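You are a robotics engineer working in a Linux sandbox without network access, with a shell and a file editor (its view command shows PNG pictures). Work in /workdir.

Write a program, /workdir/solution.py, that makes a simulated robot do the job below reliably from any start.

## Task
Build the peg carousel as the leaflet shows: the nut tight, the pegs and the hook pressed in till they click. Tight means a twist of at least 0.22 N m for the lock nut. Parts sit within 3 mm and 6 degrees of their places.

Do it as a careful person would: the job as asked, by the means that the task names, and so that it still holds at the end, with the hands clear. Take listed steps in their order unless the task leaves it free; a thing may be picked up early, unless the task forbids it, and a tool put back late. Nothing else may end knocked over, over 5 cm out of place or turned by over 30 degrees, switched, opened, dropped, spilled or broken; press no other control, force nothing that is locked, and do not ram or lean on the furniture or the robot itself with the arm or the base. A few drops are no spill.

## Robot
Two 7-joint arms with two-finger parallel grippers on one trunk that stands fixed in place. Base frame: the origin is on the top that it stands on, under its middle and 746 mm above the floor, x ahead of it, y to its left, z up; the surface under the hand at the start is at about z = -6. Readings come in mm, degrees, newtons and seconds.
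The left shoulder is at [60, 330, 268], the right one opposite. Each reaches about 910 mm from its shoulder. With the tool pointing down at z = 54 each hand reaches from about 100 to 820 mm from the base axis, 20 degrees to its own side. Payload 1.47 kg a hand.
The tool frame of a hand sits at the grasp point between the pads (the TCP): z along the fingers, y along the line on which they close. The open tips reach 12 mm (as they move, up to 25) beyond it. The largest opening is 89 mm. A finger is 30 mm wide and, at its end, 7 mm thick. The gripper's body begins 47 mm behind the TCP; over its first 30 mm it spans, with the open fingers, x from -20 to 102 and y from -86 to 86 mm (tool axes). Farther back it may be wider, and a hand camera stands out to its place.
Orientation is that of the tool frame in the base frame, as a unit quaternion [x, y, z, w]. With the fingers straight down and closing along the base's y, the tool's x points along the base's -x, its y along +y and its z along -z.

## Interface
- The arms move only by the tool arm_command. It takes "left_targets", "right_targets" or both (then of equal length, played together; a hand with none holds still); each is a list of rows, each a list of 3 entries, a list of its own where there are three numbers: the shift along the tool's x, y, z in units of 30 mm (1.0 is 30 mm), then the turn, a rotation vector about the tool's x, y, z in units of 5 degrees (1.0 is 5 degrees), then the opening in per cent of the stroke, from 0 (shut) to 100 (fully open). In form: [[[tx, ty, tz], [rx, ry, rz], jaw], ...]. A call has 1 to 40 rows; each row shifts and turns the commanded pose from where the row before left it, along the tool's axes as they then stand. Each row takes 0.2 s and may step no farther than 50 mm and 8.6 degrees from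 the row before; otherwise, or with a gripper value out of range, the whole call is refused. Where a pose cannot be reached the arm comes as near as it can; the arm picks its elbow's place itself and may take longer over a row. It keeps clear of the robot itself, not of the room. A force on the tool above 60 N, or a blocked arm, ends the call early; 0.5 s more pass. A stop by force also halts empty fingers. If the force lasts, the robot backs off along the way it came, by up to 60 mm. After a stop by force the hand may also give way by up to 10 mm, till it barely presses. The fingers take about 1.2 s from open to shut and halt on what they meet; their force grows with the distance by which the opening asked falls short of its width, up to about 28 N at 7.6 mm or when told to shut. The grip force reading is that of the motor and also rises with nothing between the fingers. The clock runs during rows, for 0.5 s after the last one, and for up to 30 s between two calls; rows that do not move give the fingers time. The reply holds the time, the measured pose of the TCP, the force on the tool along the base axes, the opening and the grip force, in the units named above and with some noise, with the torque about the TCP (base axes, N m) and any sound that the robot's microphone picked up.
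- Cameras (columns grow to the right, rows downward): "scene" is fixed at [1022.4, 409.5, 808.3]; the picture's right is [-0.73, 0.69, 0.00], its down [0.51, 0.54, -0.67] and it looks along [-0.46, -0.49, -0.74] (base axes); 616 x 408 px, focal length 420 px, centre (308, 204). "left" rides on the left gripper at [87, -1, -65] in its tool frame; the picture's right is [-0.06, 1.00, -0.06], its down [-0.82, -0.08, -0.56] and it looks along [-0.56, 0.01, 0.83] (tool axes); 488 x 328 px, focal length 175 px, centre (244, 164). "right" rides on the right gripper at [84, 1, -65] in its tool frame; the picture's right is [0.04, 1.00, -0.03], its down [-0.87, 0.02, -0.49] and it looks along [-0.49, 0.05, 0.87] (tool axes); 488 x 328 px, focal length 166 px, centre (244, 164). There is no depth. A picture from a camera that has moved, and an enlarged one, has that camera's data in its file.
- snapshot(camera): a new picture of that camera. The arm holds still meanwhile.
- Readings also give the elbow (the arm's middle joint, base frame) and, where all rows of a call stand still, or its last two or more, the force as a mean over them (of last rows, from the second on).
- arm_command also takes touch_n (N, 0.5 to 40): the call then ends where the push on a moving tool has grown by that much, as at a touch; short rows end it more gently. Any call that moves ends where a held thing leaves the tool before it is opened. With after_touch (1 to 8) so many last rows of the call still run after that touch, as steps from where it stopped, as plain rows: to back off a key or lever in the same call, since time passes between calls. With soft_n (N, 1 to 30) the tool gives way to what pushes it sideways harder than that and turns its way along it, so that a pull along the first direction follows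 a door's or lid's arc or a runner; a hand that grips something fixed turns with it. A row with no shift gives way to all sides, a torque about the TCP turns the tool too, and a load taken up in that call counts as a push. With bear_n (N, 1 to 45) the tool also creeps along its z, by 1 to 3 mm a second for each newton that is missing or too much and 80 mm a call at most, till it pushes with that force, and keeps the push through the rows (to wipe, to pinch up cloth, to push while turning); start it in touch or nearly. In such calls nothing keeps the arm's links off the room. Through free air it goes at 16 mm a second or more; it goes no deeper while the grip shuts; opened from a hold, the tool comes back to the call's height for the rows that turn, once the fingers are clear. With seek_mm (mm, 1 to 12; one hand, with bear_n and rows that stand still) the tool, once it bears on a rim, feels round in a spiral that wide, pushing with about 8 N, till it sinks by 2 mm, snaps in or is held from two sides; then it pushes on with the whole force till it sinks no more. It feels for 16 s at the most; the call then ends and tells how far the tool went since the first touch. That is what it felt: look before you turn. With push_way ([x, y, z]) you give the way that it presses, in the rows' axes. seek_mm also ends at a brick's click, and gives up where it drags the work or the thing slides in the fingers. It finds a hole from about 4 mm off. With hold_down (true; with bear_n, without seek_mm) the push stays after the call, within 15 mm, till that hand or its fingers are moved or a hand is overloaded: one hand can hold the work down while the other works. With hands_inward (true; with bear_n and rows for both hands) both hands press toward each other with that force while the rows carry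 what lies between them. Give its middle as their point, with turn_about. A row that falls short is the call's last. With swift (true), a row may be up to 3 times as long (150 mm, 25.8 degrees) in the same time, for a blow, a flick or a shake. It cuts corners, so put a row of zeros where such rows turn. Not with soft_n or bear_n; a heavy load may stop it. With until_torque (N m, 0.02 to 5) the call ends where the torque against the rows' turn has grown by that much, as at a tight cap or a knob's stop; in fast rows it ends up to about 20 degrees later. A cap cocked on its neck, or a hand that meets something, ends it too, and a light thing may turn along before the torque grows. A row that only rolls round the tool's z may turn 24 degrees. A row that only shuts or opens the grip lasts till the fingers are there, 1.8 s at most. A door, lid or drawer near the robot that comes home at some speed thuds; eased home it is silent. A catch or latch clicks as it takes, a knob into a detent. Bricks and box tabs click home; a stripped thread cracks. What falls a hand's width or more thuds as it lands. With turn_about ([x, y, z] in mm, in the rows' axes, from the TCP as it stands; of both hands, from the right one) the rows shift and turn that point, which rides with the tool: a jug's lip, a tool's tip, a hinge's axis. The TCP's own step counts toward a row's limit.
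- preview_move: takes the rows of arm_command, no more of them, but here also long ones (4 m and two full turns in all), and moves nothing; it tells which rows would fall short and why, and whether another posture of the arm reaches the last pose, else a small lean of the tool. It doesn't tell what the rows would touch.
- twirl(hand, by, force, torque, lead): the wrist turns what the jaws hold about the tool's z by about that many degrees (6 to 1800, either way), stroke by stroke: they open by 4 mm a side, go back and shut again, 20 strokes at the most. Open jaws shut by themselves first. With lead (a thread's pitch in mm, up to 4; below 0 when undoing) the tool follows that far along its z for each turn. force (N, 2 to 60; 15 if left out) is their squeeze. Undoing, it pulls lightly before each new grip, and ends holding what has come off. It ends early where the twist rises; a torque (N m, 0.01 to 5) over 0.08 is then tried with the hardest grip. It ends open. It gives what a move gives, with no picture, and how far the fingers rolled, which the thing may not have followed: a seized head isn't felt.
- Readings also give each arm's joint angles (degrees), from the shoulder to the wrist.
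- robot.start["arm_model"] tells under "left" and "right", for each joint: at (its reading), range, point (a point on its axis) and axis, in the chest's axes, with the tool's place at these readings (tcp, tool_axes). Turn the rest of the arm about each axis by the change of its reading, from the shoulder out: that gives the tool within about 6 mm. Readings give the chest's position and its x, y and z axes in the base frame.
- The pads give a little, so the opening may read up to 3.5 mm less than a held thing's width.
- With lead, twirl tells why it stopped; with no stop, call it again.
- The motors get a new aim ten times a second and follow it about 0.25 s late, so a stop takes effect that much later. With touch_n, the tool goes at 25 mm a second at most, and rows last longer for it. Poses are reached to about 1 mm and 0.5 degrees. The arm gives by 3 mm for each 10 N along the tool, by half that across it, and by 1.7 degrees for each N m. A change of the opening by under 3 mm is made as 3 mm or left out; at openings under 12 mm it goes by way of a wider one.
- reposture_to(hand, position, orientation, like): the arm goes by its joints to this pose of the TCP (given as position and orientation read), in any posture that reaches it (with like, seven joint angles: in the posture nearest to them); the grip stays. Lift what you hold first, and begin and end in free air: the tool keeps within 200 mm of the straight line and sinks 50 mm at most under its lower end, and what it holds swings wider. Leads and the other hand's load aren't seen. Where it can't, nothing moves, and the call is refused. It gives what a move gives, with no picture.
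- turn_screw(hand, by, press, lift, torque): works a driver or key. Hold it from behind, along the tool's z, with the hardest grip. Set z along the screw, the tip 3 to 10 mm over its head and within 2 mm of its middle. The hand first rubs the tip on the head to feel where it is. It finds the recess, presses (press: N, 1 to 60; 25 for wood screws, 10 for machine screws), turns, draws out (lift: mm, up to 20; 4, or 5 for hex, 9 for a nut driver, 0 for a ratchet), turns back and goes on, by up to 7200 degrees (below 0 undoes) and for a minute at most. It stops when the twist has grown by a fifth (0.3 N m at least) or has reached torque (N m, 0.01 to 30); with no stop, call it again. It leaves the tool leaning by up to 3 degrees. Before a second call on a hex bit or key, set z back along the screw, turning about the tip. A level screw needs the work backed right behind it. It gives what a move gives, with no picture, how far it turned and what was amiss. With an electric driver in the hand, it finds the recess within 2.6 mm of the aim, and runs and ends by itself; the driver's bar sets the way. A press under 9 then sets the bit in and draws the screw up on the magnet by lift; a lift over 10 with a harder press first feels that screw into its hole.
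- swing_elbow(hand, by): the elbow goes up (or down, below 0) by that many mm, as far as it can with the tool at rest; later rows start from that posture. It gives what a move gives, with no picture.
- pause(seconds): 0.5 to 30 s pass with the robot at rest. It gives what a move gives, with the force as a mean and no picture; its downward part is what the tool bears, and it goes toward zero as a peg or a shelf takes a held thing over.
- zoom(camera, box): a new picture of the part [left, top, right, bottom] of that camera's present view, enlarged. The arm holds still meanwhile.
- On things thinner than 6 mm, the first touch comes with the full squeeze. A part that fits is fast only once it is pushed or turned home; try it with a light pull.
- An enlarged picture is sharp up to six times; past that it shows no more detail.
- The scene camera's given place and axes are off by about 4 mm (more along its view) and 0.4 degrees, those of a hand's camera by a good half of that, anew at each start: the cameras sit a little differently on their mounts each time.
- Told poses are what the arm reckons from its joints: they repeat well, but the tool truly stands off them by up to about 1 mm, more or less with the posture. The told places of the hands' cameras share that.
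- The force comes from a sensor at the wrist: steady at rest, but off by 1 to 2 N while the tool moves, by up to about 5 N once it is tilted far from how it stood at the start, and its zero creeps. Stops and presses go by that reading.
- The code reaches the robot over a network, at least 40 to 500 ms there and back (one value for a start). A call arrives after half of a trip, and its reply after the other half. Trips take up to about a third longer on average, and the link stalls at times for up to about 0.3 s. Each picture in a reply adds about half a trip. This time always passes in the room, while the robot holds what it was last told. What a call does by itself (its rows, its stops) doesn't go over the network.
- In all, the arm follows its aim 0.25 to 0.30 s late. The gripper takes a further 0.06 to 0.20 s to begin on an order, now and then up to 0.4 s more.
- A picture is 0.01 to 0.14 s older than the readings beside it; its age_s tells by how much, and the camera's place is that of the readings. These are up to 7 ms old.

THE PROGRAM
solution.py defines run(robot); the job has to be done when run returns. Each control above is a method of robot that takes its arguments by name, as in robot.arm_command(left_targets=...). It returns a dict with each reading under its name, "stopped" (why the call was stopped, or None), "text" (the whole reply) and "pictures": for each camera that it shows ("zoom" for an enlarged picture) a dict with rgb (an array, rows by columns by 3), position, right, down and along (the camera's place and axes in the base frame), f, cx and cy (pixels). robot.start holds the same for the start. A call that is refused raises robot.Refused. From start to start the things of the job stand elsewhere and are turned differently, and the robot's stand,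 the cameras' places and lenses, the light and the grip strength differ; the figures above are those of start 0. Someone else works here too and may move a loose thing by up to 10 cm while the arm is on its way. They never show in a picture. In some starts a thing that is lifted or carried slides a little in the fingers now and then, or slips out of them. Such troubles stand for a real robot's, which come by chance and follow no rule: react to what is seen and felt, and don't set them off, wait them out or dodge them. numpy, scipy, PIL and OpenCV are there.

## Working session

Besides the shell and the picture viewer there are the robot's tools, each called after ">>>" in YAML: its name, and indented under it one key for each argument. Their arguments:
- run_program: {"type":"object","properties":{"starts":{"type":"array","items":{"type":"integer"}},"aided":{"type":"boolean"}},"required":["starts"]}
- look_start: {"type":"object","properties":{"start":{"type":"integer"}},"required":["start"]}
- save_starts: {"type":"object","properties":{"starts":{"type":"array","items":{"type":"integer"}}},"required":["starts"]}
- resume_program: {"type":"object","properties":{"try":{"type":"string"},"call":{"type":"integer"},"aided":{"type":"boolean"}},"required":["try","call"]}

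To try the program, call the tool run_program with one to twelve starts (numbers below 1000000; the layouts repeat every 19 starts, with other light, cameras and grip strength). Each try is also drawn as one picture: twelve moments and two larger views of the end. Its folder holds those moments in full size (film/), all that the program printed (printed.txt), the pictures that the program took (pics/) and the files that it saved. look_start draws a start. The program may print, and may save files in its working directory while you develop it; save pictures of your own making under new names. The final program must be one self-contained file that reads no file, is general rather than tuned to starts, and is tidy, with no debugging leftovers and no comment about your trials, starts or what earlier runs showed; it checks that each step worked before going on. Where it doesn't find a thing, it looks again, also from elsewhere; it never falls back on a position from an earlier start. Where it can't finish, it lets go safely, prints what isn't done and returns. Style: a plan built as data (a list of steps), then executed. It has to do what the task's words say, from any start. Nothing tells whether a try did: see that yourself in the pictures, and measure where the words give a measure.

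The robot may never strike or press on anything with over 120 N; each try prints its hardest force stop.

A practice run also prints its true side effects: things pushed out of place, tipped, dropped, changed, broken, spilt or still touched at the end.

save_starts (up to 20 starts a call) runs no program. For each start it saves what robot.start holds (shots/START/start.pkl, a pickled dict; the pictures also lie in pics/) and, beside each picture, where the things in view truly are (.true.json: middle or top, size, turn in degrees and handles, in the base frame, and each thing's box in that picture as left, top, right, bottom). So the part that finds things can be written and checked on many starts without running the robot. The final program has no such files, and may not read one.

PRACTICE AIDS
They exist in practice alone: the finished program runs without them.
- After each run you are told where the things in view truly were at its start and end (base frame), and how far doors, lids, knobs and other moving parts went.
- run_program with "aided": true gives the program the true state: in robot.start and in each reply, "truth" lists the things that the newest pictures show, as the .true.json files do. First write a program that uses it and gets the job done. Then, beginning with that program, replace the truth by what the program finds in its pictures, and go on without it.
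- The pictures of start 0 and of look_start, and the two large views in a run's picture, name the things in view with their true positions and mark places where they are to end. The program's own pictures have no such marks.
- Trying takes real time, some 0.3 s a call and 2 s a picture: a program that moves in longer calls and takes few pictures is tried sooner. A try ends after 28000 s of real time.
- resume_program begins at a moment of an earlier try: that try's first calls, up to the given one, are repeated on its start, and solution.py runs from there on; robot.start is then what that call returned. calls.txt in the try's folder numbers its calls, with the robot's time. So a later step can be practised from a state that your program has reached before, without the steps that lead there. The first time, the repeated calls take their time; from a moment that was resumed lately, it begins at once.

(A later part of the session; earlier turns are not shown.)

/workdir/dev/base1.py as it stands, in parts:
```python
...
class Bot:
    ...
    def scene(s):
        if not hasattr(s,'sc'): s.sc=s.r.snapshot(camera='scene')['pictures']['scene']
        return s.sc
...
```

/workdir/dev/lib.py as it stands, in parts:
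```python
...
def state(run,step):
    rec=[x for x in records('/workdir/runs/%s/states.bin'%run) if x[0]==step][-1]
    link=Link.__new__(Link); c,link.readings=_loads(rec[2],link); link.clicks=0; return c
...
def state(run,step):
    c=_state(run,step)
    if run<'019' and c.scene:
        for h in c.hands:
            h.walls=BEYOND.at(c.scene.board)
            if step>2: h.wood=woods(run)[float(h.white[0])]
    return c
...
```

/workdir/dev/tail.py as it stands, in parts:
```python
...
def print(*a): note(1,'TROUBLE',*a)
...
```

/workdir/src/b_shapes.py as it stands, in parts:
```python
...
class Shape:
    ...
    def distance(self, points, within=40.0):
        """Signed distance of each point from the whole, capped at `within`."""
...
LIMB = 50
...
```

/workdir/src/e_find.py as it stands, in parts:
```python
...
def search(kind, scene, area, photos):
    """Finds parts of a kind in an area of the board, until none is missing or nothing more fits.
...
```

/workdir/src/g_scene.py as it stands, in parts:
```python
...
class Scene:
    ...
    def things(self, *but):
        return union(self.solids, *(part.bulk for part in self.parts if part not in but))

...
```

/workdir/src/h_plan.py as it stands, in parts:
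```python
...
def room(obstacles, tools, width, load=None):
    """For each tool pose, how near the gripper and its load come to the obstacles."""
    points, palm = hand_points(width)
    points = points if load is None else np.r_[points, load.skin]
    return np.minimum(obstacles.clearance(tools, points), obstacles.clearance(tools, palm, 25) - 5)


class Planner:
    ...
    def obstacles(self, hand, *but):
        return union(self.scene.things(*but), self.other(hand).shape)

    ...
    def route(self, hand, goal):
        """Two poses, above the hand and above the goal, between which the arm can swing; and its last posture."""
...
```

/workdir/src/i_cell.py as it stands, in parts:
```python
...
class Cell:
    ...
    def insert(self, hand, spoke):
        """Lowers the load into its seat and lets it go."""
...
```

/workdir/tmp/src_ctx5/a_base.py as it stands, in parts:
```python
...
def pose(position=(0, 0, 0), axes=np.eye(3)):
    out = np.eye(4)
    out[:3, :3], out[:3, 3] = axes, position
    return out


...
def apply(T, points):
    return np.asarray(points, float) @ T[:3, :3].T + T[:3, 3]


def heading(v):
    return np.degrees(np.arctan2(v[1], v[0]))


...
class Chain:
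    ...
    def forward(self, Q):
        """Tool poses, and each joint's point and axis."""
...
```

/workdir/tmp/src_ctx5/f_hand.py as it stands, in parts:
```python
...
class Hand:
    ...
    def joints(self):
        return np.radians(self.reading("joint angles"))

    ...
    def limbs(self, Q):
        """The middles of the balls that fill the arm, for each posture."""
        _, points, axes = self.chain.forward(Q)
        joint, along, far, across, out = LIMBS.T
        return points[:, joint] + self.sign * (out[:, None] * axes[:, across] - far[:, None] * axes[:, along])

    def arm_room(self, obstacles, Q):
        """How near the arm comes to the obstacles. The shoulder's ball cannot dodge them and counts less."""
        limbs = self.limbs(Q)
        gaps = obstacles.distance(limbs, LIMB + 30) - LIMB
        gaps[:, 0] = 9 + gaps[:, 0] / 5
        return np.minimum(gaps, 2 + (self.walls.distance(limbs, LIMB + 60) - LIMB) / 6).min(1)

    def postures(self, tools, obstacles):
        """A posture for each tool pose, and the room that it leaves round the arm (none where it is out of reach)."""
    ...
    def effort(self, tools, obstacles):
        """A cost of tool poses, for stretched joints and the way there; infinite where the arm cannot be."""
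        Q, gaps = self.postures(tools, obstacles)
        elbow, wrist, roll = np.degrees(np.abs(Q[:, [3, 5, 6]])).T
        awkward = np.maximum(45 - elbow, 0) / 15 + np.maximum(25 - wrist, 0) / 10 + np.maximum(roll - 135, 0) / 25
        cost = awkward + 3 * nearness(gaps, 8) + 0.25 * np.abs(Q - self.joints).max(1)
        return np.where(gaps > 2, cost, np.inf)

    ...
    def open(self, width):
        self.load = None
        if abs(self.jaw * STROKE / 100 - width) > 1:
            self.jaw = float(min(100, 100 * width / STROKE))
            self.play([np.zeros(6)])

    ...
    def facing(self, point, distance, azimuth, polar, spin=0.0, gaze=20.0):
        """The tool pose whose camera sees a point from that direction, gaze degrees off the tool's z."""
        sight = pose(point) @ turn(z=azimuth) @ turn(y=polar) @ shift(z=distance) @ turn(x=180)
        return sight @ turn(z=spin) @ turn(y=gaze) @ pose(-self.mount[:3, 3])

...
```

```bash
cd /workdir; export OMP_NUM_THREADS=1 OPENBLAS_NUM_THREADS=1; grep -h "split" runs/01[6-9]*/log.txt | cut -c1-230 | sort -k4 | uniq -f2 | head -40; python - <<'E'
import glob,re,numpy as np
J=[]
for f in glob.glob('runs/01[6-9]*/log.txt'):
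    for l in open(f):
        m=re.search(r'J \[([-\d, ]+)\]',l)
        if m and 'repost' in l: J.append([int(x) for x in m.group(1).split(',')])
J=np.array(J); print(len(J)); print(J[np.argsort(-J[:,3])[:30]].tolist())
E
cat > tmp/r2.py <<'E'
import sys; sys.path.insert(0,'/workdir/dev')
from lib import *
c=state('019_start15',1); B=c.scene.board; h=c.hands[0]
o=c.planner.obstacles(h)
print(apply(inv(B),h.pose[:3,3]),np.degrees(h.joints),room(o,h.pose,h.width),h.arm_room(o,h.joints[None]),o.distance(h.limbs(h.joints[None]),99)-LIMB,h.walls.distance(h.limbs(h.joints[None]),200)-LIMB)
print('shoulder',apply(inv(B),h.shoulder), np.degrees(h.chain.low),np.degrees(h.chain.high))
near=B[:3,3]; outward=heading(near-h.shoulder)
for d,a,p in ((230, 120, 55), (180, 110, 20), (230, 0, -15), (180, -110, 20)):
    v=h.facing(near,d,outward+a,p); Q,g=h.postures(v,o)
    print(apply(inv(B),v[:3,3]),np.degrees(Q),g,h.effort(v,c.scene.things()),room(o,v,h.width),bool(c.planner.route(h,v)), o.distance(h.limbs(Q),99)-LIMB,(h.walls.distance(h.limbs(Q),200)-LIMB).min())
    sw=np.linspace(h.joints,Q[0],9); print('   ',h.arm_room(o,sw),room(o,h.chain.forward(sw)[0],h.width))
E
python tmp/r2.py
```

```text
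 372  391   split [-10.0 -4.60 11.5 135.2 -1.50 92.9 99.9] [-87.5 -27.8 25.2 165.2 46.7 100.4 131.0] [283.9 -332.0 168.6] [225.1 -324.7 170.6] [252.2 -336.7 171.6]
  63   58   split [-10.1 -4.40 11.9 135.0 -1.60 93.1 99.7] [-87.5 -27.8 25.2 165.2 46.7 100.4 131.0] [284.4 -331.5 168.7] [225.0 -324.5 170.8] [252.2 -336.7 171.6]
 202  206   split [-10.2 -4.70 11.7 135.3 -1.50 92.9 99.6] [-87.5 -27.8 25.2 165.2 46.7 100.4 131.0] [283.9 -332.4 168.5] [224.8 -324.6 170.5] [252.2 -336.7 171.6]
 438  465   split [-10.3 -4.90 11.9 135.4 -1.50 92.7 99.7] [-87.5 -27.8 25.2 165.2 46.7 100.4 131.0] [284.5 -332.0 168.9] [224.9 -324.7 170.2] [252.2 -336.7 171.6]
 336  354   split [-10.9 -4.70 12.3 135.1 -1.30 92.8 99.5] [-87.5 -27.8 25.2 165.2 46.7 100.4 131.0] [285.0 -331.6 168.9] [225.8 -325.1 170.5] [252.2 -336.7 171.6]
 168  169   split [-11.0 -4.80 12.5 135.2 -1.50 92.8 99.6] [-87.5 -27.8 25.2 165.2 46.7 100.4 131.0] [284.4 -332.2 168.9] [225.2 -325.2 170.3] [252.2 -336.7 171.6]
 236  243   split [-11.5 -5.10 13.0 135.5 -1.30 92.7 99.8] [-87.5 -27.8 25.2 165.2 46.7 100.4 131.0] [283.8 -331.5 169.0] [224.8 -324.8 170.0] [252.2 -336.7 171.6]
1279  641   split [-13.8 -7.30 7.10 155.5 116.9 65.8 123.8] [24.4 11.6 0.00 105.2 0.01 63.1 -10.4] [503.2 -209.9 213.0] [460.2 -103.2 193.5] [540.2 -111.6 212.3]
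1417  718   split [-16.6 30.6 6.90 119.4 86.2 98.9 -34.8] [27.3 -2.22 -0.01 121.3 3.38 65.0 134.4] [537.3 -156.0 212.5] [413.3 -107.2 161.5] [442.2 -119.5 212.3]
 271  282   split [-46.2 -15.8 15.7 150.1 22.5 96.6 115.8] [-87.5 -27.8 25.2 165.2 46.7 100.4 131.0] [225.2 -324.3 171.3] [232.4 -320.4 173.2] [252.2 -336.7 171.6]
 407  430   split [-46.3 -16.1 15.9 150.2 22.4 96.3 115.9] [-87.5 -27.8 25.2 165.2 46.7 100.4 131.0] [225.5 -324.6 170.6] [232.3 -320.8 172.6] [252.2 -336.7 171.6]
 304  319   split [-46.4 -15.9 16.0 150.1 22.6 96.3 115.9] [-87.5 -27.8 25.2 165.2 46.7 100.4 131.0] [226.3 -324.2 170.5] [232.8 -320.8 172.7] [252.2 -336.7 171.6]
 137  134   split [-46.8 -16.0 16.1 150.3 22.5 96.4 115.7] [-87.5 -27.8 25.2 165.2 46.7 100.4 131.0] [224.6 -324.9 170.5] [232.1 -320.8 172.5] [252.2 -336.7 171.6]
 374  393   split [-47.0 -15.9 16.8 150.0 22.5 96.5 116.1] [-87.5 -27.8 25.2 165.2 46.7 100.4 131.0] [225.9 -324.6 170.8] [232.4 -320.6 172.7] [252.2 -336.7 171.6]
 102   97   split [-47.0 -16.0 16.5 150.4 22.5 96.2 115.7] [-87.5 -27.8 25.2 165.2 46.7 100.4 131.0] [224.6 -324.6 169.5] [231.9 -320.6 171.9] [252.2 -336.7 171.6]
  64   60   split [-47.3 -16.0 16.8 150.1 22.5 96.6 115.6] [-87.5 -27.8 25.2 165.2 46.7 100.4 131.0] [225.1 -324.6 170.7] [232.1 -320.8 172.7] [252.2 -336.7 171.6]
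 203  208   split [-47.6 -15.8 17.2 150.1 22.6 96.5 115.5] [-87.5 -27.8 25.2 165.2 46.7 100.4 131.0] [225.2 -324.3 170.3] [232.3 -320.6 172.3] [252.2 -336.7 171.6]
 439  467   split [-47.6 -16.1 17.4 150.2 22.5 96.4 115.6] [-87.5 -27.8 25.2 165.2 46.7 100.4 131.0] [224.8 -324.7 170.2] [231.9 -320.6 172.0] [252.2 -336.7 171.6]
 170  171   split [-47.9 -15.9 17.5 150.1 22.5 96.3 115.7] [-87.5 -27.8 25.2 165.2 46.7 100.4 131.0] [225.4 -325.2 169.9] [232.2 -321.2 171.9] [252.2 -336.7 171.6]
 337  356   split [-48.0 -16.0 17.3 150.2 22.7 96.3 115.6] [-87.5 -27.8 25.2 165.2 46.7 100.4 131.0] [225.7 -324.8 169.9] [232.5 -321.3 172.0] [252.2 -336.7 171.6]
 238  245   split [-48.2 -16.4 17.8 150.4 22.7 96.3 115.9] [-87.5 -27.8 25.2 165.2 46.7 100.4 131.0] [224.8 -324.3 169.9] [232.0 -320.8 171.6] [252.2 -336.7 171.6]
2495 1102   split [-7.50 53.6 7.30 67.8 60.6 112.3 -68.9] [43.6 24.7 -0.03 85.9 -0.33 69.5 -70.0] [585.6 -127.9 217.1] [517.0 -18.0 162.9] [490.8 78.1 217.5]
 136  132   split [-8.30 -4.80 9.80 135.4 -1.70 92.8 99.9] [-87.5 -27.8 25.2 165.2 46.7 100.4 131.0] [283.5 -332.6 168.2] [224.7 -324.5 170.8] [252.2 -336.7 171.6]
 269  280   split [-8.40 -4.30 10.0 135.0 -1.70 93.1 100.1] [-87.5 -27.8 25.2 165.2 46.7 100.4 131.0] [284.2 -332.3 168.7] [225.1 -324.4 171.2] [252.2 -336.7 171.6]
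 406  428   split [-8.70 -4.80 10.2 135.2 -1.50 92.8 99.8] [-87.5 -27.8 25.2 165.2 46.7 100.4 131.0] [284.4 -331.8 168.9] [225.6 -324.7 171.1] [252.2 -336.7 171.6]
 302  317   split [-9.10 -4.80 10.6 135.3 -1.30 92.6 99.9] [-87.5 -27.8 25.2 165.2 46.7 100.4 131.0] [284.9 -331.5 168.6] [225.8 -324.5 170.6] [252.2 -336.7 171.6]
 101   95   split [-9.50 -5.00 11.2 135.7 -1.60 92.5 99.8] [-87.5 -27.8 25.2 165.2 46.7 100.4 131.0] [283.2 -332.0 167.9] [224.3 -324.4 169.8] [252.2 -336.7 171.6]
1128  401   split [-9.70 27.1 1.50 106.5 34.8 77.8 71.5] [-6.10 62.1 4.67 51.8 36.7 103.7 -127.5] [520.3 -265.6 105.6] [592.6 -231.9 112.2] [629.0 -202.6 107.9]
2819 1310   split [10.2 1.90 -4.20 154.1 -36.2 -25.0 -0.80] [29.1 7.74 0.00 116.4 0.01 55.7 7.50] [524.3 -178.0 159.2] [561.9 -169.2 149.5] [492.0 -89.7 176.6]
1536  557   split [111.9 -93.3 -102.6 152.3 13.2 -62.4 -128.4] [22.0 6.67 0.00 117.4 0.14 55.6 -17.8] [552.7 -227.3 92.0] [587.8 -271.6 512.7] [514.5 -145.7 178.7]
1354  685   split [14.3 28.8 -8.70 148.6 -17.4 -69.2 -27.4] [23.5 35.9 -0.05 76.4 -0.47 67.5 -112.7] [575.9 -200.7 152.4] [703.1 -149.5 96.9] [645.6 -77.7 169.9]
 846  371   split [15.3 23.5 4.50 88.0 8.20 70.2 -101.8] [81.3 50.0 -8.98 75.1 -80.7 80.8 -141.2] [597.7 106.5 216.9] [563.0 -7.22 160.0] [452.7 -245.9 217.3]
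1608  677   split [15.7 44.5 -0.20 63.0 9.20 77.1 63.0] [70.3 63.3 -2.21 30.6 -15.0 94.4 -55.6] [676.1 121.9 161.9] [562.6 -108.0 157.1] [361.9 -274.8 161.7]
1058  420   split [18.5 64.5 -0.80 35.8 2.90 85.5 20.5] [15.7 38.1 5.81 87.5 52.1 54.2 80.2] [710.7 106.0 108.8] [672.3 17.7 122.7] [631.4 -21.2 141.7]
 936  318   split [2.70 61.1 0.00 46.3 7.70 72.2 92.2] [55.3 51.6 -12.0 79.1 -65.7 29.6 51.3] [768.0 269.2 90.7] [761.7 88.4 83.1] [625.8 -170.6 82.3]
1313  535   split [20.8 -4.50 16.9 151.5 20.9 -19.1 -31.4] [41.5 17.9 0.00 95.1 0.01 66.9 -5.26] [500.5 -60.7 221.1] [500.4 41.7 204.9] [481.6 42.3 221.0]
 504  258   split [24.9 24.4 8.90 120.3 116.0 69.0 139.1] [34.2 23.1 0.01 88.6 0.13 68.3 -59.4] [457.7 -149.9 215.2] [416.4 -115.7 186.7] [544.9 0.12 215.6]
1317  615   split [26.2 66.5 -3.70 26.3 -11.9 118.9 -27.8] [2.07 45.9 5.39 80.1 54.9 92.6 5.25] [603.3 144.6 156.4] [565.1 98.6 119.7] [573.3 63.8 157.3]
2070  854   split [26.4 53.0 -1.80 48.5 1.20 88.3 82.8] [59.2 38.7 -6.07 84.9 -39.7 37.4 22.0] [646.5 50.5 153.8] [633.1 -64.6 148.4] [529.4 -215.2 153.9]
 534  273   split [36.5 24.4 10.3 120.0 128.9 62.8 134.0] [41.8 28.4 0.01 80.8 0.08 70.8 -61.5] [393.1 -226.0 214.8] [354.8 -201.9 204.2] [515.4 -77.0 214.7]
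3753
[[-46, -77, -2, 173, 13, 74, -18], [-44, -16, -4, 172, 71, 62, 126], [-2, -45, -4, 172, 29, 30, 121], [-1, -45, -4, 172, 29, 30, 121], [-53, -72, -2, 172, 21, 77, 92], [-2, -45, -4, 172, 29, 30, 122], [-52, -72, -2, 172, 21, 78, 92], [-53, -72, -2, 172, 21, 78, 92], [-52, -72, -2, 172, 21, 78, 92], [-1, -45, -4, 172, 29, 30, 121], [-53, -72, -2, 172, 21, 77, 92], [-2, -45, -3, 172, 29, 30, 122], [-52, -72, -2, 172, 20, 77, 92], [-53, -72, -2, 172, 21, 77, 92], [8, -20, -3, 171, 89, 33, -135], [-13, -12, -3, 170, 82, 64, 134], [99, -29, 5, 170, -54, 82, -146], [-18, -36, -4, 169, 53, 54, 62], [31, -30, 0, 169, 0, 6, 1], [48, -62, 7, 169, -39, 53, 32], [-19, -36, -4, 169, 53, 55, 62], [-9, -31, -5, 169, 61, 46, 60], [21, -30, -1, 169, 0, 6, -2], [-18, -36, -4, 169, 53, 55, 62], [30, -30, 0, 169, -1, 5, 1], [-56, -25, -5, 169, 78, 63, -69], [-19, -36, -4, 169, 53, 54, 62], [0, -28, -6, 169, 86, 22, 64], [49, -62, 7, 169, -40, 53, 33], [0, -28, -5, 169, 86, 21, 64]]
[291.81 -99.08 259.8 ] [-68.9  -1.8  43.9 107.   34.9  92.4  60.5] [20.] [9.62] [[ 3.12 23.45 49.   49.   49.   49.   49.   49.   49.   49.   49.   49.   49.   49.   49.   49.   49.  ]] [[150.   150.   150.   150.   137.73 139.15 147.37 150.    82.27  74.99 129.77 123.92 118.51  83.68  77.38 114.06  90.55]]
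shoulder [400.34 316.32 202.  ] [-175. -116. -175.   -3. -175.  -95. -175.] [175. 118. 175. 181. 175. 178. 175.]
[ 77.66 -23.68 126.54] [[ 37.54  -0.35 -27.56 128.83  43.76  54.9   71.19]] [12.] [0.46] [20.] False [[17.97 34.24 49.   49.   49.   49.   49.   49.   49.   49.   49.   49.   49.   49.   49.   49.   49.  ]] 111.75353803052997
    [ 9.62  6.45 -1.01 -7.66 -6.84  0.96  5.69  9.19 12.  ] [20. 20. 20. 20. 20. 20. 20. 20. 20.]
[-16.39  17.99 103.08] [[ 34.38  11.5    0.   112.77   0.06  55.76 112.66]] [11.8] [0.45] [20.] False [[14.   24.29 49.   49.   49.   49.   49.   49.   49.   49.   49.   49.   49.   49.   49.   49.   49.  ]] 150.0
    [ 9.62  6.54  0.76 -6.51 -8.26 -3.39  4.63  8.47 11.8 ] [20. 20. 20. 20. 20. 20. 20. 20. 20.]
[ 75.74  51.31 119.32] [[ 31.57 -22.2   -0.62 162.7    1.97   4.53  -2.66]] [10.51] [2.49] [20.] False [[10.43 38.86 49.   49.   49.   49.   49.   49.   49.   49.   49.   49.   49.   49.   49.   49.   49.  ]] 51.04354986857368
    [ 9.62  6.63 -2.27 -8.7  -6.45  1.23  4.5   7.83 10.51] [20. 20. 20. 20. 20. 20. 20. 20. 20.]
[  0.99 -24.32 103.08] [[  29.57   13.67   -0.    109.85   -0.02   56.41 -112.1 ]] [10.58] [0.75] [20.] False [[ 7.88 18.4  49.   49.   49.   49.   49.   49.   49.   49.   49.   49.   49.   49.   49.   49.   49.  ]] 150.0
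    [ 9.62  6.69  1.92 -5.54 -8.58 -5.69  1.47  7.37 10.58] [20. 20. 20. 20. 20. 20. 20. 20. 20.]
```

```bash
cd /workdir; cat dev/mock.py; cat dev/tail.py; cat dev/build.py; cat dev/ed.py; cat dev/lg.sh
```

```text
"""kinematic mock: perception always agrees, no contacts"""
import lib
from lib import *
class Mock:
    class Refused(Exception): pass
    def __init__(s,c): s.c=c; s.n=0; c.link.robot=s
    def out(s,**k): s.n+=1; return dict(s.c.link.readings,**{'stopped':None,'heard':None,**k})
    def hand(s,side): return s.c.hands[side=='right']
    def set(s,h,T,Q=None):
        if Q is None:
            Q,ok=h.chain.solve(T); Q=Q[0]
        s.c.link.readings.update({h.side+'_position':T[:3,3],h.side+'_orientation':Rotation.from_matrix(T[:3,:3]).as_quat(),h.side+'_joint angles':np.degrees(Q)})
    def arm_command(s,left_targets=None,right_targets=None,**k):
        h=s.c.hands[left_targets is None]; T=read_pose(s.c.link.readings,h.side); rows=left_targets or right_targets
        assert len(rows)<=40
        for t,r,j in rows: T=T@twist(np.r_[np.array(t)*30,np.array(r)*5]); assert 0<=j<=100
        s.set(h,T); w=h.side+'_gripper_width'
        if j>0: s.c.link.readings[w]=j*.888
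        elif not h.load: s.c.link.readings[w]=getattr(h,'want',0)
        return s.out(heard='snap' if k.get('touch_n',0)>20 else None)
    def reposture_to(s,hand,position,orientation,like):
        s.set(s.hand(hand),pose(position,Rotation.from_quat(orientation).as_matrix()),np.radians(like)); return s.out()
    def pause(s,**k): return s.out()
_g=Hand.grasp
def grasp(self,part,pinch,*a): self.want=pinch.width; _g(self,part,pinch,*a); self.want=0
Hand.grasp=grasp
Hand.photograph=lambda self,*a,**k: self.view(self.pose)
Scene.refit=lambda self,part,*a,**k: part.T
Scene.inspect=lambda *a: None
Cell.survey=lambda *a: None
_r=Cell.rake
def rake(self,part,hand,way,reach):
    _p=Cell.put_down; Cell.put_down=lambda *a: None
    try: _r(self,part,hand,way,reach)
    finally: Cell.put_down=_p
    d=(way[4]-way[3])[:3,3]; part.T=pose(d*(1-5/norm(d)))@part.T
Cell.rake=rake
def tighten(self): self.planner.screwing(); self.scene.built[NUT,0].T=self.scene.hub@shift(z=NUT_HOME); self.stand_clear()
PLAN[:]=[Step(p.name,tighten) if p.action is Cell.tighten else p for p in PLAN]
def latest(st,step=3):
    rs=[r for r in sorted(glob.glob('/workdir/runs/*_start*/states.bin')) if int(r.split('_start')[1].split('/')[0])%19==st and any(x[0]==step for x in records(r))]
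    return rs[-1].split('/')[-2] if rs else None
if __name__=='__main__':
  for a in sys.argv[1:] or map(str,range(19)):
    run=a if '_' in a else latest(int(a))
    if not run: continue
    c=state(run,3) if '_' in a else fresh(int(a)); m=Mock(c); c.expected=20
    if a=='6': q=max((q for q in c.scene.loose if q.kind is RED and not q.racked),key=lambda q:q.middle[1]); q.T=c.scene.board@shift(242,-42,-50)@turn(z=202)@turn(y=87)
    out=[]; t0=time.time(); lib.print=lambda t: out.append(t.replace('set in ','').replace('the ','').replace(' peg',''))
    if os.environ.get('V'): lib.VERBOSE=1; lib.print=print
    for step in PLAN[3:]:
        b=lib._dumps((c,c.link.readings),False)
        try: ok=attempt(c,step)
        except KeyError: continue
        if not ok:
            kind=step.arguments[0] if step.arguments else None; c0=lib._loads(b,c.link)[0]
            out.append('FAIL '+str([apply(inv(c.scene.board),q.middle).round().tolist() for q in c0.scene.loose if q.kind is kind])); open('/workdir/tmp/fail%s_%d.bin'%(a,PLAN.index(step)),'wb').write(b)
            if sum('FAIL' in o for o in out)>2: break
    print(run,'%.0fs'%(time.time()-t0),m.n,' | '.join(dict.fromkeys(out)),flush=True)


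# ---- development harness
import pickle, io, time, base64, zlib, traceback, builtins
_G=globals(); _S=dict(calls=0,t0=time.time(),cell=None,keeps=[],truth={},n=0)
_log=open('log.txt','w')
def _fmt(x):
    if isinstance(x,(float,np.floating)): return '%.2f'%x
    if isinstance(x,np.ndarray): return '['+' '.join('%.2f'%v if abs(v)<10 else '%.1f'%v for v in x.ravel())+']'
    return str(x)
class _P(pickle.Pickler):
    def persistent_id(s,o):
        if isinstance(o,Kind): return ('kind',KINDS.index(o))
        if isinstance(o,type) and _G.get(o.__name__) is o and o.__name__ not in ('Rotation','partial','product','islice'): return ('class',o.__name__)
        if isinstance(o,Link): return ('link',0)
        if isinstance(o,np.ndarray) and o.dtype==np.uint8 and o.ndim==3:
            if not s.pictures: return ('zeros',o.shape)
            return ('jpg',cv2.imencode('.jpg',o,[cv2.IMWRITE_JPEG_QUALITY,97,cv2.IMWRITE_JPEG_SAMPLING_FACTOR,cv2.IMWRITE_JPEG_SAMPLING_FACTOR_444])[1].tobytes())
        if isinstance(o,dict) and o and set(o)<={'blue','red','white','yellow','pale'}: return ('empty',0)
class _U(pickle.Unpickler):
    def persistent_load(s,p):
        k,v=p
        return KINDS[v] if k=='kind' else _G[v] if k=='class' else s.link if k=='link' else np.zeros(v,np.uint8) if k=='zeros' else {} if k=='empty' else cv2.imdecode(np.frombuffer(v,np.uint8),1)
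def _dumps(o,pictures=True):
    b=io.BytesIO(); p=_P(b); p.pictures=pictures; p.dump(o); return zlib.compress(b.getvalue(),1)
def _loads(b,link=None):
    u=_U(io.BytesIO(zlib.decompress(b))); u.link=link; return u.load()
def note(level,*a,keep=None,truth=None):
    if keep is not None:
        with open('keeps.bin','ab') as f: pickle.dump((a[0],_dumps(keep)),f)
        a+=('#%d'%_S['n'],); _S['n']+=1
    if truth is not None and _S['truth'] and truth.kind in (ARM,YELLOW,RED):
        c=apply(truth.T,(50,0,-3.5) if truth.kind is ARM else (0,0,-21))
        a+=('truth',min((np.array(t['centre'])-c for t in _S['truth']),key=norm))
    text=' '.join(map(_fmt,a))
    _log.write('%4d %4d %s%s\n'%(time.time()-_S['t0'],_S['calls'],'  '*level,text)); _log.flush()
    if level==0: builtins.print(text[:150])
def print(*a): note(1,'TROUBLE',*a)
_call=Link.call
def _logged(self,name,**k):
    _S['calls']+=1
    r=_call(self,name,**k)
    if r.get('truth') and name=='zoom': _S['truth']=r['truth']
    if name!='zoom':
        h=k.get('hand') or ('left' if 'left_targets' in k else 'right')
        note(3,name[:6],h[0],len(k.get(h+'_targets',[])),{a:b for a,b in k.items() if a in('touch_n','bear_n','seek_mm','until_torque')} or '',np.array(r[h+'_position']),'F',np.array(r[h+'_contact_force']),'Tz',r[h+'_torque'][2],'w',r[h+'_gripper_width'],'J',np.int32(r[h+'_joint angles']).tolist(),(r['stopped'] or '')[:110],{a:b for a,b in r.items() if not a.startswith(('left','right','chest','stopped')) and a not in('text','pictures','truth','time')} or '')
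    return r
Link.call=_logged
_attempt=attempt
def attempt(cell,step):
    i=PLAN.index(step)
    if i<_S.get('first',0): return True
    with open('states.bin','ab') as f: pickle.dump((i,_S['calls'],_dumps((cell,{k:v for k,v in cell.link.readings.items() if k!='pictures'}),False)),f)
    if i>=STOP: return True
    note(1,'==== STEP',i,step.name,'t',cell.link.readings['time'])
    try: ok=_attempt(cell,step)
    except Exception: ok=False; note(1,traceback.format_exc()); builtins.print(i,traceback.format_exc()[-150:])
    if not ok: note(0,'FAILED',i)
    return ok or (i>11 and not STRICT)
_run=run; _Cell=Cell
def run(robot):
    if RESUME:
        _S['first'],_S['calls'],b=pickle.loads(base64.b64decode(RESUME))
        cell=_loads(b,Link(robot))[0]
        Cell.__init__=lambda self,robot: self.__dict__.update(cell.__dict__)
    try: _run(robot)
    except Exception: note(1,traceback.format_exc()); builtins.print(traceback.format_exc()[-700:])
    builtins.print('end',int(time.time()-_S['t0']),'s',_S['calls'],'calls')
"""build.py [final] [stop=N] [resume=RUN:STEP] [extra=FILE]"""
import sys,glob,re,pickle,base64
A=dict(a.split('=') if '=' in a else (a,1) for a in sys.argv[1:])
s=''.join(open(f).read() for f in sorted(glob.glob('/workdir/src/*.py')))
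def records(f):
    with open(f,'rb') as h:
        while True:
            try: yield pickle.load(h)
            except EOFError: return
if 'final' in A: s=re.sub(r'\n *note\(.*','',s)
else:
    res=None
    if 'resume' in A:
        r,k=A['resume'].split(':'); rec=[x for x in records(glob.glob('/workdir/runs/%s/states.bin'%r)[0]) if x[0]==int(k)][-1]
        res=base64.b64encode(pickle.dumps(rec)); print('resume',r,'call',rec[1])
    s+='\nSTRICT=%s'%A.get('strict',0)+'\nSTOP=%s\nRESUME=%r\n'%(A.get('stop',999),res)+open('/workdir/dev/tail.py').read()
    if 'extra' in A: s+=open(A['extra']).read()
compile(s,'solution.py','exec'); open('/workdir/solution.py','w').write(s); print(len(s.splitlines()),'lines')
import glob
def sub(old,new):
    hits=[f for f in glob.glob('/workdir/src/*.py')+['/workdir/dev/tail.py'] if old in open(f).read()]
    assert len(hits)==1 and open(hits[0]).read().count(old)==1,(hits,old)
    s=open(hits[0]).read(); open(hits[0],'w').write(s.replace(old,new))
def between(a,b,new):
    """replace from a (incl.) up to b (excl.)"""
    hits=[f for f in glob.glob('/workdir/src/*.py')+['/workdir/dev/tail.py'] if a in open(f).read()]
    assert len(hits)==1 and open(hits[0]).read().count(a)==1,(hits,a)
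    s=open(hits[0]).read(); i=s.index(a); j=s.index(b,i+1) if b else len(s); open(hits[0],'w').write(s[:i]+new+s[j:])
#!/bin/bash
# lg.sh RUN STEP [maxlevel]
lv=${3:-3}; awk -v s="$2" '/==== STEP/{on=($5==s)} on' /workdir/runs/$1/log.txt | grep -vE "^.{10} {$((2*lv+1)),}" | sed "s/arm_co //; s/{'touch_n': \([0-9]*\)}/t\1/; s/stopped in row//; s/(.* hand): the force on the tool changed by as much as was asked.*/TOUCH/; s/  */ /g" | cut -c1-${4:-170}
```

```bash
cd /workdir; sed -n 655,1110p runs/019_start6/log.txt | grep -v "refit\|^ *[0-9]* *[0-9]* *$" | cut -c1-210 | awk 'NR<=400' | grep -v "repost" | head -190
```

```text
1203  536   take arm [-129.2 -100.0 -55.6] right cost 0.74 w 12 28 tilt 11.39 2 1 truth [-0.41 -0.17 -0.05]
1206  538       arm_co r 1  [558.5 -278.8 112.7] F [-0.50 0.40 -0.20] Tz 0.00 w 27.50 J [4, 21, 0, 106, 2, 63, -11]  {'stops so far': '3, the hardest at 68 N'}
1209  540       arm_co r 2 {'touch_n': 5} [544.9 -276.7 44.0] F [-0.40 0.50 0.00] Tz 0.00 w 27.50 J [4, 26, 1, 112, 3, 52, -11]  {'stops so far': '3, the hardest at 68 N'}
1209  541       arm_co r 1 {'touch_n': 5} [544.7 -275.6 44.1] F [-0.60 0.50 -0.20] Tz 0.00 w 27.50 J [4, 26, 1, 112, 3, 52, -11]  {'stops so far': '3, the hardest at 68 N'}
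1210  542       arm_co r 1 {'touch_n': 5} [543.5 -276.1 44.2] F [-0.30 0.60 -0.10] Tz 0.00 w 27.50 J [4, 26, 1, 112, 3, 52, -11]  {'stops so far': '3, the hardest at 68 N'}
1210  543       arm_co r 1 {'touch_n': 5} [544.1 -277.1 44.0] F [-0.40 0.60 -0.10] Tz 0.01 w 27.50 J [4, 26, 1, 113, 3, 51, -11]  {'stops so far': '3, the hardest at 68 N'}
1213  544       arm_co r 1  [544.9 -276.6 44.3] F [-0.50 0.60 0.00] Tz 0.00 w 11.90 J [4, 26, 1, 112, 3, 52, -11]  {'stops so far': '3, the hardest at 68 N'}
1217  545       arm_co r 2 {'touch_n': 14} [544.1 -276.3 113.8] F [-0.60 0.60 -0.50] Tz 0.01 w 11.90 J [4, 19, 1, 110, 2, 62, -11]  {'stops so far': '3, the hardest at 68 N'}
1218  546       arm_co r 2  [543.0 -276.3 154.3] F [-0.60 0.50 -0.30] Tz 0.00 w 11.90 J [4, 16, 1, 107, 2, 67, -10]  {'stops so far': '3, the hardest at 68 N'}
1221  548       arm_co r 1  [521.0 -71.3 147.6] F [-6.30 -1.40 33.4] Tz -0.05 w 11.90 J [29, 15, 0, 111, 0, 52, -47]  {'stops so far': '3, the hardest at 68 N'}
1224  549       arm_co r 1  [522.1 -70.1 146.4] F [-0.80 0.70 0.60] Tz -0.01 w 11.90 J [29, 15, 0, 111, 0, 51, -47] stopped in row 1 (right hand): the force on the tool passed its limit at 67 N (the readings ar
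1224  549   TROUBLE free what lies under the rack: the right arm was stopped: stopped in row 1 (right hand): the force on the tool passed its limit at 67 N (the readings are from after the stop); the commanded 
1226  550       arm_co r 1  [521.4 -70.9 154.4] F [-0.30 0.50 -0.40] Tz 0.00 w 11.90 J [29, 14, 0, 111, 0, 52, -47]  {'stops so far': '4, the hardest at 68 N'}
1230  552       arm_co r 2  [546.5 -274.7 111.2] F [-0.50 0.50 -0.40] Tz 0.02 w 11.90 J [7, 21, 0, 106, -1, 65, -7]  {'stops so far': '4, the hardest at 68 N'}
1237  553       arm_co r 2 {'touch_n': 3} [547.1 -274.3 51.3] F [-0.30 0.50 0.40] Tz 0.01 w 11.90 J [7, 27, 0, 109, -2, 56, -6] stopped in row 2 (right hand): the force on the tool changed by as much as was ask
1239  554       arm_co r 1  [547.6 -275.3 51.1] F [-0.40 0.50 -0.10] Tz 0.02 w 28.10 J [7, 27, 0, 109, -2, 56, -6]  {'stops so far': '4, the hardest at 68 N'}
1241  555       arm_co r 2 {'touch_n': 14} [546.4 -274.7 111.8] F [-0.40 0.60 -0.40] Tz 0.03 w 28.10 J [7, 21, 0, 106, -1, 65, -7]  {'stops so far': '4, the hardest at 68 N'}
1243  556       arm_co r 1  [546.4 -274.7 111.4] F [-0.20 0.60 -0.40] Tz 0.03 w 88.70 J [7, 22, 0, 106, -1, 65, -7]  {'stops so far': '4, the hardest at 68 N'}
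1247  560   take arm [-129.7 -99.8 -55.9] right cost 0.74 w 12 28 tilt 11.25 2 1 truth [-0.12 0.19 0.32]
1250  562       arm_co r 1  [557.8 -278.6 111.7] F [-0.40 0.50 -0.20] Tz 0.01 w 28.10 J [4, 21, 0, 107, 2, 62, -11]  {'stops so far': '4, the hardest at 68 N'}
1252  564       arm_co r 2 {'touch_n': 5} [544.0 -275.8 43.7] F [-0.50 0.60 0.10] Tz 0.01 w 28.10 J [4, 26, 0, 113, 2, 51, -11]  {'stops so far': '4, the hardest at 68 N'}
1255  565       arm_co r 1  [544.2 -276.8 43.8] F [-0.80 0.50 0.30] Tz 0.00 w 11.90 J [4, 26, 0, 112, 2, 51, -11]  {'stops so far': '4, the hardest at 68 N'}
1258  566       arm_co r 2 {'touch_n': 14} [544.7 -275.7 114.6] F [-0.40 0.50 -0.30] Tz 0.00 w 11.90 J [4, 19, 0, 110, 2, 61, -11]  {'stops so far': '4, the hardest at 68 N'}
1260  567       arm_co r 2  [544.6 -275.8 154.2] F [-0.50 0.60 0.10] Tz 0.00 w 11.90 J [4, 16, 0, 107, 2, 67, -10]  {'stops so far': '4, the hardest at 68 N'}
1263  569       arm_co r 1  [522.0 -71.3 147.1] F [-7.20 -0.90 34.7] Tz -0.09 w 11.90 J [30, 15, 0, 111, 0, 51, -47]  {'stops so far': '4, the hardest at 68 N'}
1266  570       arm_co r 1  [522.3 -70.7 146.3] F [-0.80 0.50 1.90] Tz -0.01 w 11.90 J [29, 15, 0, 111, 0, 51, -47] stopped in row 1 (right hand): the force on the tool passed its limit at 66 N (the readings ar
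1266  570   TROUBLE free what lies under the rack: the right arm was stopped: stopped in row 1 (right hand): the force on the tool passed its limit at 66 N (the readings are from after the stop); the commanded 
1268  571       arm_co r 1  [522.1 -71.3 154.0] F [-0.40 0.40 -0.40] Tz 0.01 w 11.90 J [29, 14, 0, 111, 0, 52, -47]  {'stops so far': '5, the hardest at 68 N'}
1271  573       arm_co r 2  [545.9 -274.1 111.5] F [-0.60 0.50 -0.30] Tz 0.02 w 11.90 J [7, 21, 0, 106, -2, 65, -7]  {'stops so far': '5, the hardest at 68 N'}
1274  574       arm_co r 2 {'touch_n': 3} [546.7 -274.7 51.2] F [-0.60 0.50 -0.40] Tz 0.02 w 11.90 J [7, 27, 0, 109, -2, 57, -6] stopped in row 2 (right hand): the force on the tool changed by as much as was as
1276  575       arm_co r 1  [546.8 -274.6 51.3] F [-0.40 0.50 -0.20] Tz 0.01 w 28.10 J [7, 27, 0, 109, -2, 57, -6]  {'stops so far': '5, the hardest at 68 N'}
1278  576       arm_co r 2 {'touch_n': 14} [546.1 -274.4 111.8] F [-0.60 0.40 -0.40] Tz 0.01 w 28.10 J [7, 21, 0, 106, -1, 65, -7]  {'stops so far': '5, the hardest at 68 N'}
1279  577       arm_co r 1  [546.1 -274.4 111.5] F [-0.50 0.30 -0.40] Tz 0.00 w 88.70 J [7, 22, 0, 106, -1, 65, -7]  {'stops so far': '5, the hardest at 68 N'}
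1283  581   take arm [-128.8 -99.2 -56.1] right cost 0.74 w 12 28 tilt 11.26 2 1 truth [-0.79 0.27 0.45]
1286  583       arm_co r 1  [557.5 -277.5 111.9] F [-0.80 0.50 -0.30] Tz 0.00 w 28.10 J [4, 21, 0, 107, 2, 62, -10]  {'stops so far': '5, the hardest at 68 N'}
1288  585       arm_co r 2 {'touch_n': 5} [543.5 -276.5 43.1] F [-0.40 0.50 -0.20] Tz 0.01 w 28.10 J [4, 26, 1, 113, 3, 51, -11]  {'stops so far': '5, the hardest at 68 N'}
1289  586       arm_co r 1 {'touch_n': 5} [543.6 -275.4 43.2] F [-0.70 0.30 -0.10] Tz 0.01 w 28.10 J [4, 26, 1, 113, 3, 51, -11]  {'stops so far': '5, the hardest at 68 N'}
1291  587       arm_co r 1  [543.6 -275.5 43.2] F [-0.70 0.30 -0.10] Tz 0.01 w 11.90 J [4, 26, 1, 113, 3, 51, -10]  {'stops so far': '5, the hardest at 68 N'}
1295  588       arm_co r 2 {'touch_n': 14} [544.1 -275.1 114.4] F [-0.60 0.40 -0.60] Tz 0.00 w 11.90 J [4, 19, 1, 110, 2, 61, -10]  {'stops so far': '5, the hardest at 68 N'}
1296  589       arm_co r 2  [544.2 -275.4 154.2] F [-0.60 0.60 -0.30] Tz 0.01 w 11.90 J [4, 15, 1, 107, 2, 67, -10]  {'stops so far': '5, the hardest at 68 N'}
1300  591       arm_co r 1  [520.3 -71.7 146.5] F [-7.50 -1.00 34.2] Tz -0.07 w 11.90 J [30, 15, 0, 111, 0, 52, -47]  {'stops so far': '5, the hardest at 68 N'}
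1302  592       arm_co r 1  [521.1 -70.5 145.2] F [-1.10 0.80 2.10] Tz -0.01 w 11.90 J [30, 15, 0, 111, 0, 51, -47] stopped in row 1 (right hand): the force on the tool passed its limit at 66 N (the readings ar
1302  592   TROUBLE free what lies under the rack: the right arm was stopped: stopped in row 1 (right hand): the force on the tool passed its limit at 66 N (the readings are from after the stop); the commanded 
1305  593       arm_co r 1  [521.4 -71.6 154.3] F [-0.70 0.40 -0.50] Tz 0.00 w 11.90 J [29, 14, 0, 111, 0, 53, -47]  {'stops so far': '6, the hardest at 68 N'}
1308  595       arm_co r 2  [546.2 -274.3 111.9] F [-0.60 0.50 -0.30] Tz 0.02 w 11.90 J [7, 21, 0, 106, -2, 65, -6]  {'stops so far': '6, the hardest at 68 N'}
1312  596       arm_co r 2 {'touch_n': 3} [546.4 -274.3 50.7] F [-0.40 0.30 0.10] Tz 0.00 w 11.90 J [7, 27, 0, 108, -2, 57, -6] stopped in row 2 (right hand): the force on the tool changed by as much as was ask
1314  597       arm_co r 1  [546.4 -274.2 50.7] F [-0.60 0.70 -0.10] Tz 0.02 w 28.10 J [7, 27, 0, 108, -2, 57, -6]  {'stops so far': '6, the hardest at 68 N'}
1315  598       arm_co r 2 {'touch_n': 14} [545.9 -274.5 112.0] F [-0.50 0.50 -0.50] Tz 0.00 w 28.10 J [6, 21, 0, 106, -2, 65, -6]  {'stops so far': '6, the hardest at 68 N'}
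1317  599       arm_co r 1  [546.0 -274.5 111.7] F [-0.60 0.50 -0.50] Tz 0.02 w 88.40 J [6, 21, 0, 106, -2, 65, -6]  {'stops so far': '6, the hardest at 68 N'}
1321  603   take arm [-129.4 -99.6 -55.9] right cost 0.74 w 12 28 tilt 11.28 2 1 truth [0.03 -0.06 0.24]
1324  605       arm_co r 1  [558.2 -278.2 112.3] F [-0.70 0.50 -0.20] Tz 0.00 w 28.40 J [4, 21, 0, 107, 2, 62, -10]  {'stops so far': '6, the hardest at 68 N'}
1326  607       arm_co r 2 {'touch_n': 5} [543.3 -276.0 43.9] F [-0.70 0.70 -0.30] Tz 0.00 w 28.40 J [4, 26, 1, 112, 2, 52, -11]  {'stops so far': '6, the hardest at 68 N'}
1327  608       arm_co r 1 {'touch_n': 5} [543.7 -276.4 43.8] F [-0.70 0.60 -0.30] Tz 0.00 w 28.40 J [4, 26, 0, 112, 2, 52, -11]  {'stops so far': '6, the hardest at 68 N'}
1329  609       arm_co r 1  [543.7 -276.1 43.6] F [-0.70 0.70 -0.20] Tz 0.01 w 11.90 J [4, 26, 0, 112, 2, 52, -11]  {'stops so far': '6, the hardest at 68 N'}
1333  610       arm_co r 2 {'touch_n': 14} [543.9 -277.1 114.2] F [-0.40 0.60 -0.50] Tz 0.01 w 11.90 J [4, 19, 0, 110, 2, 61, -10]  {'stops so far': '6, the hardest at 68 N'}
1334  611       arm_co r 2  [543.5 -277.0 153.9] F [-0.70 0.60 -0.60] Tz 0.00 w 11.90 J [4, 15, 0, 107, 2, 67, -10]  {'stops so far': '6, the hardest at 68 N'}
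1337  613       arm_co r 1  [519.9 -71.0 146.5] F [-7.20 -1.00 33.8] Tz -0.08 w 11.90 J [29, 15, 0, 111, 0, 52, -47]  {'stops so far': '6, the hardest at 68 N'}
1339  614       arm_co r 1  [520.8 -69.9 145.7] F [-1.10 0.60 1.80] Tz -0.01 w 11.90 J [29, 15, 0, 111, 0, 52, -47] stopped in row 1 (right hand): the force on the tool passed its limit at 67 N (the readings ar
1339  614   TROUBLE free what lies under the rack: the right arm was stopped: stopped in row 1 (right hand): the force on the tool passed its limit at 67 N (the readings are from after the stop); the commanded 
1342  615       arm_co r 1  [521.1 -70.2 154.1] F [-0.50 0.40 -0.50] Tz 0.00 w 11.90 J [29, 15, 0, 110, 0, 53, -47]  {'stops so far': '7, the hardest at 68 N'}
1345  617       arm_co r 2  [546.0 -274.5 110.8] F [-0.60 0.70 -0.30] Tz 0.02 w 11.90 J [7, 21, 0, 106, -2, 65, -6]  {'stops so far': '7, the hardest at 68 N'}
1346  618       arm_co r 2 {'touch_n': 3} [545.8 -274.2 76.4] F [-0.80 0.60 -0.60] Tz 0.01 w 0.00 J [7, 25, 0, 107, -2, 61, -6] stopped in row 2 (right hand): the held thing left the tool; the commanded pose is
1346  618   TROUBLE free what lies under the rack: the arm slipped out of the fingers
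1346  618 FAILED 9
1346  618   ==== STEP 38 take the hands away t 1090.10
1348  619       arm_co r 1 {'touch_n': 14} [545.9 -273.8 111.4] F [-0.50 0.60 -0.40] Tz 0.01 w 0.00 J [7, 21, 0, 106, -2, 65, -6]  {'stops so far': '7, the hardest at 68 N'}
1350  620   TROUBLE Not done: free what lies under the rack, set the lock nut on, tighten the lock nut, set in yellow peg 1, set in yellow peg 2, set in yellow peg 3, set in yellow peg 4, set in yellow peg 5, s
```

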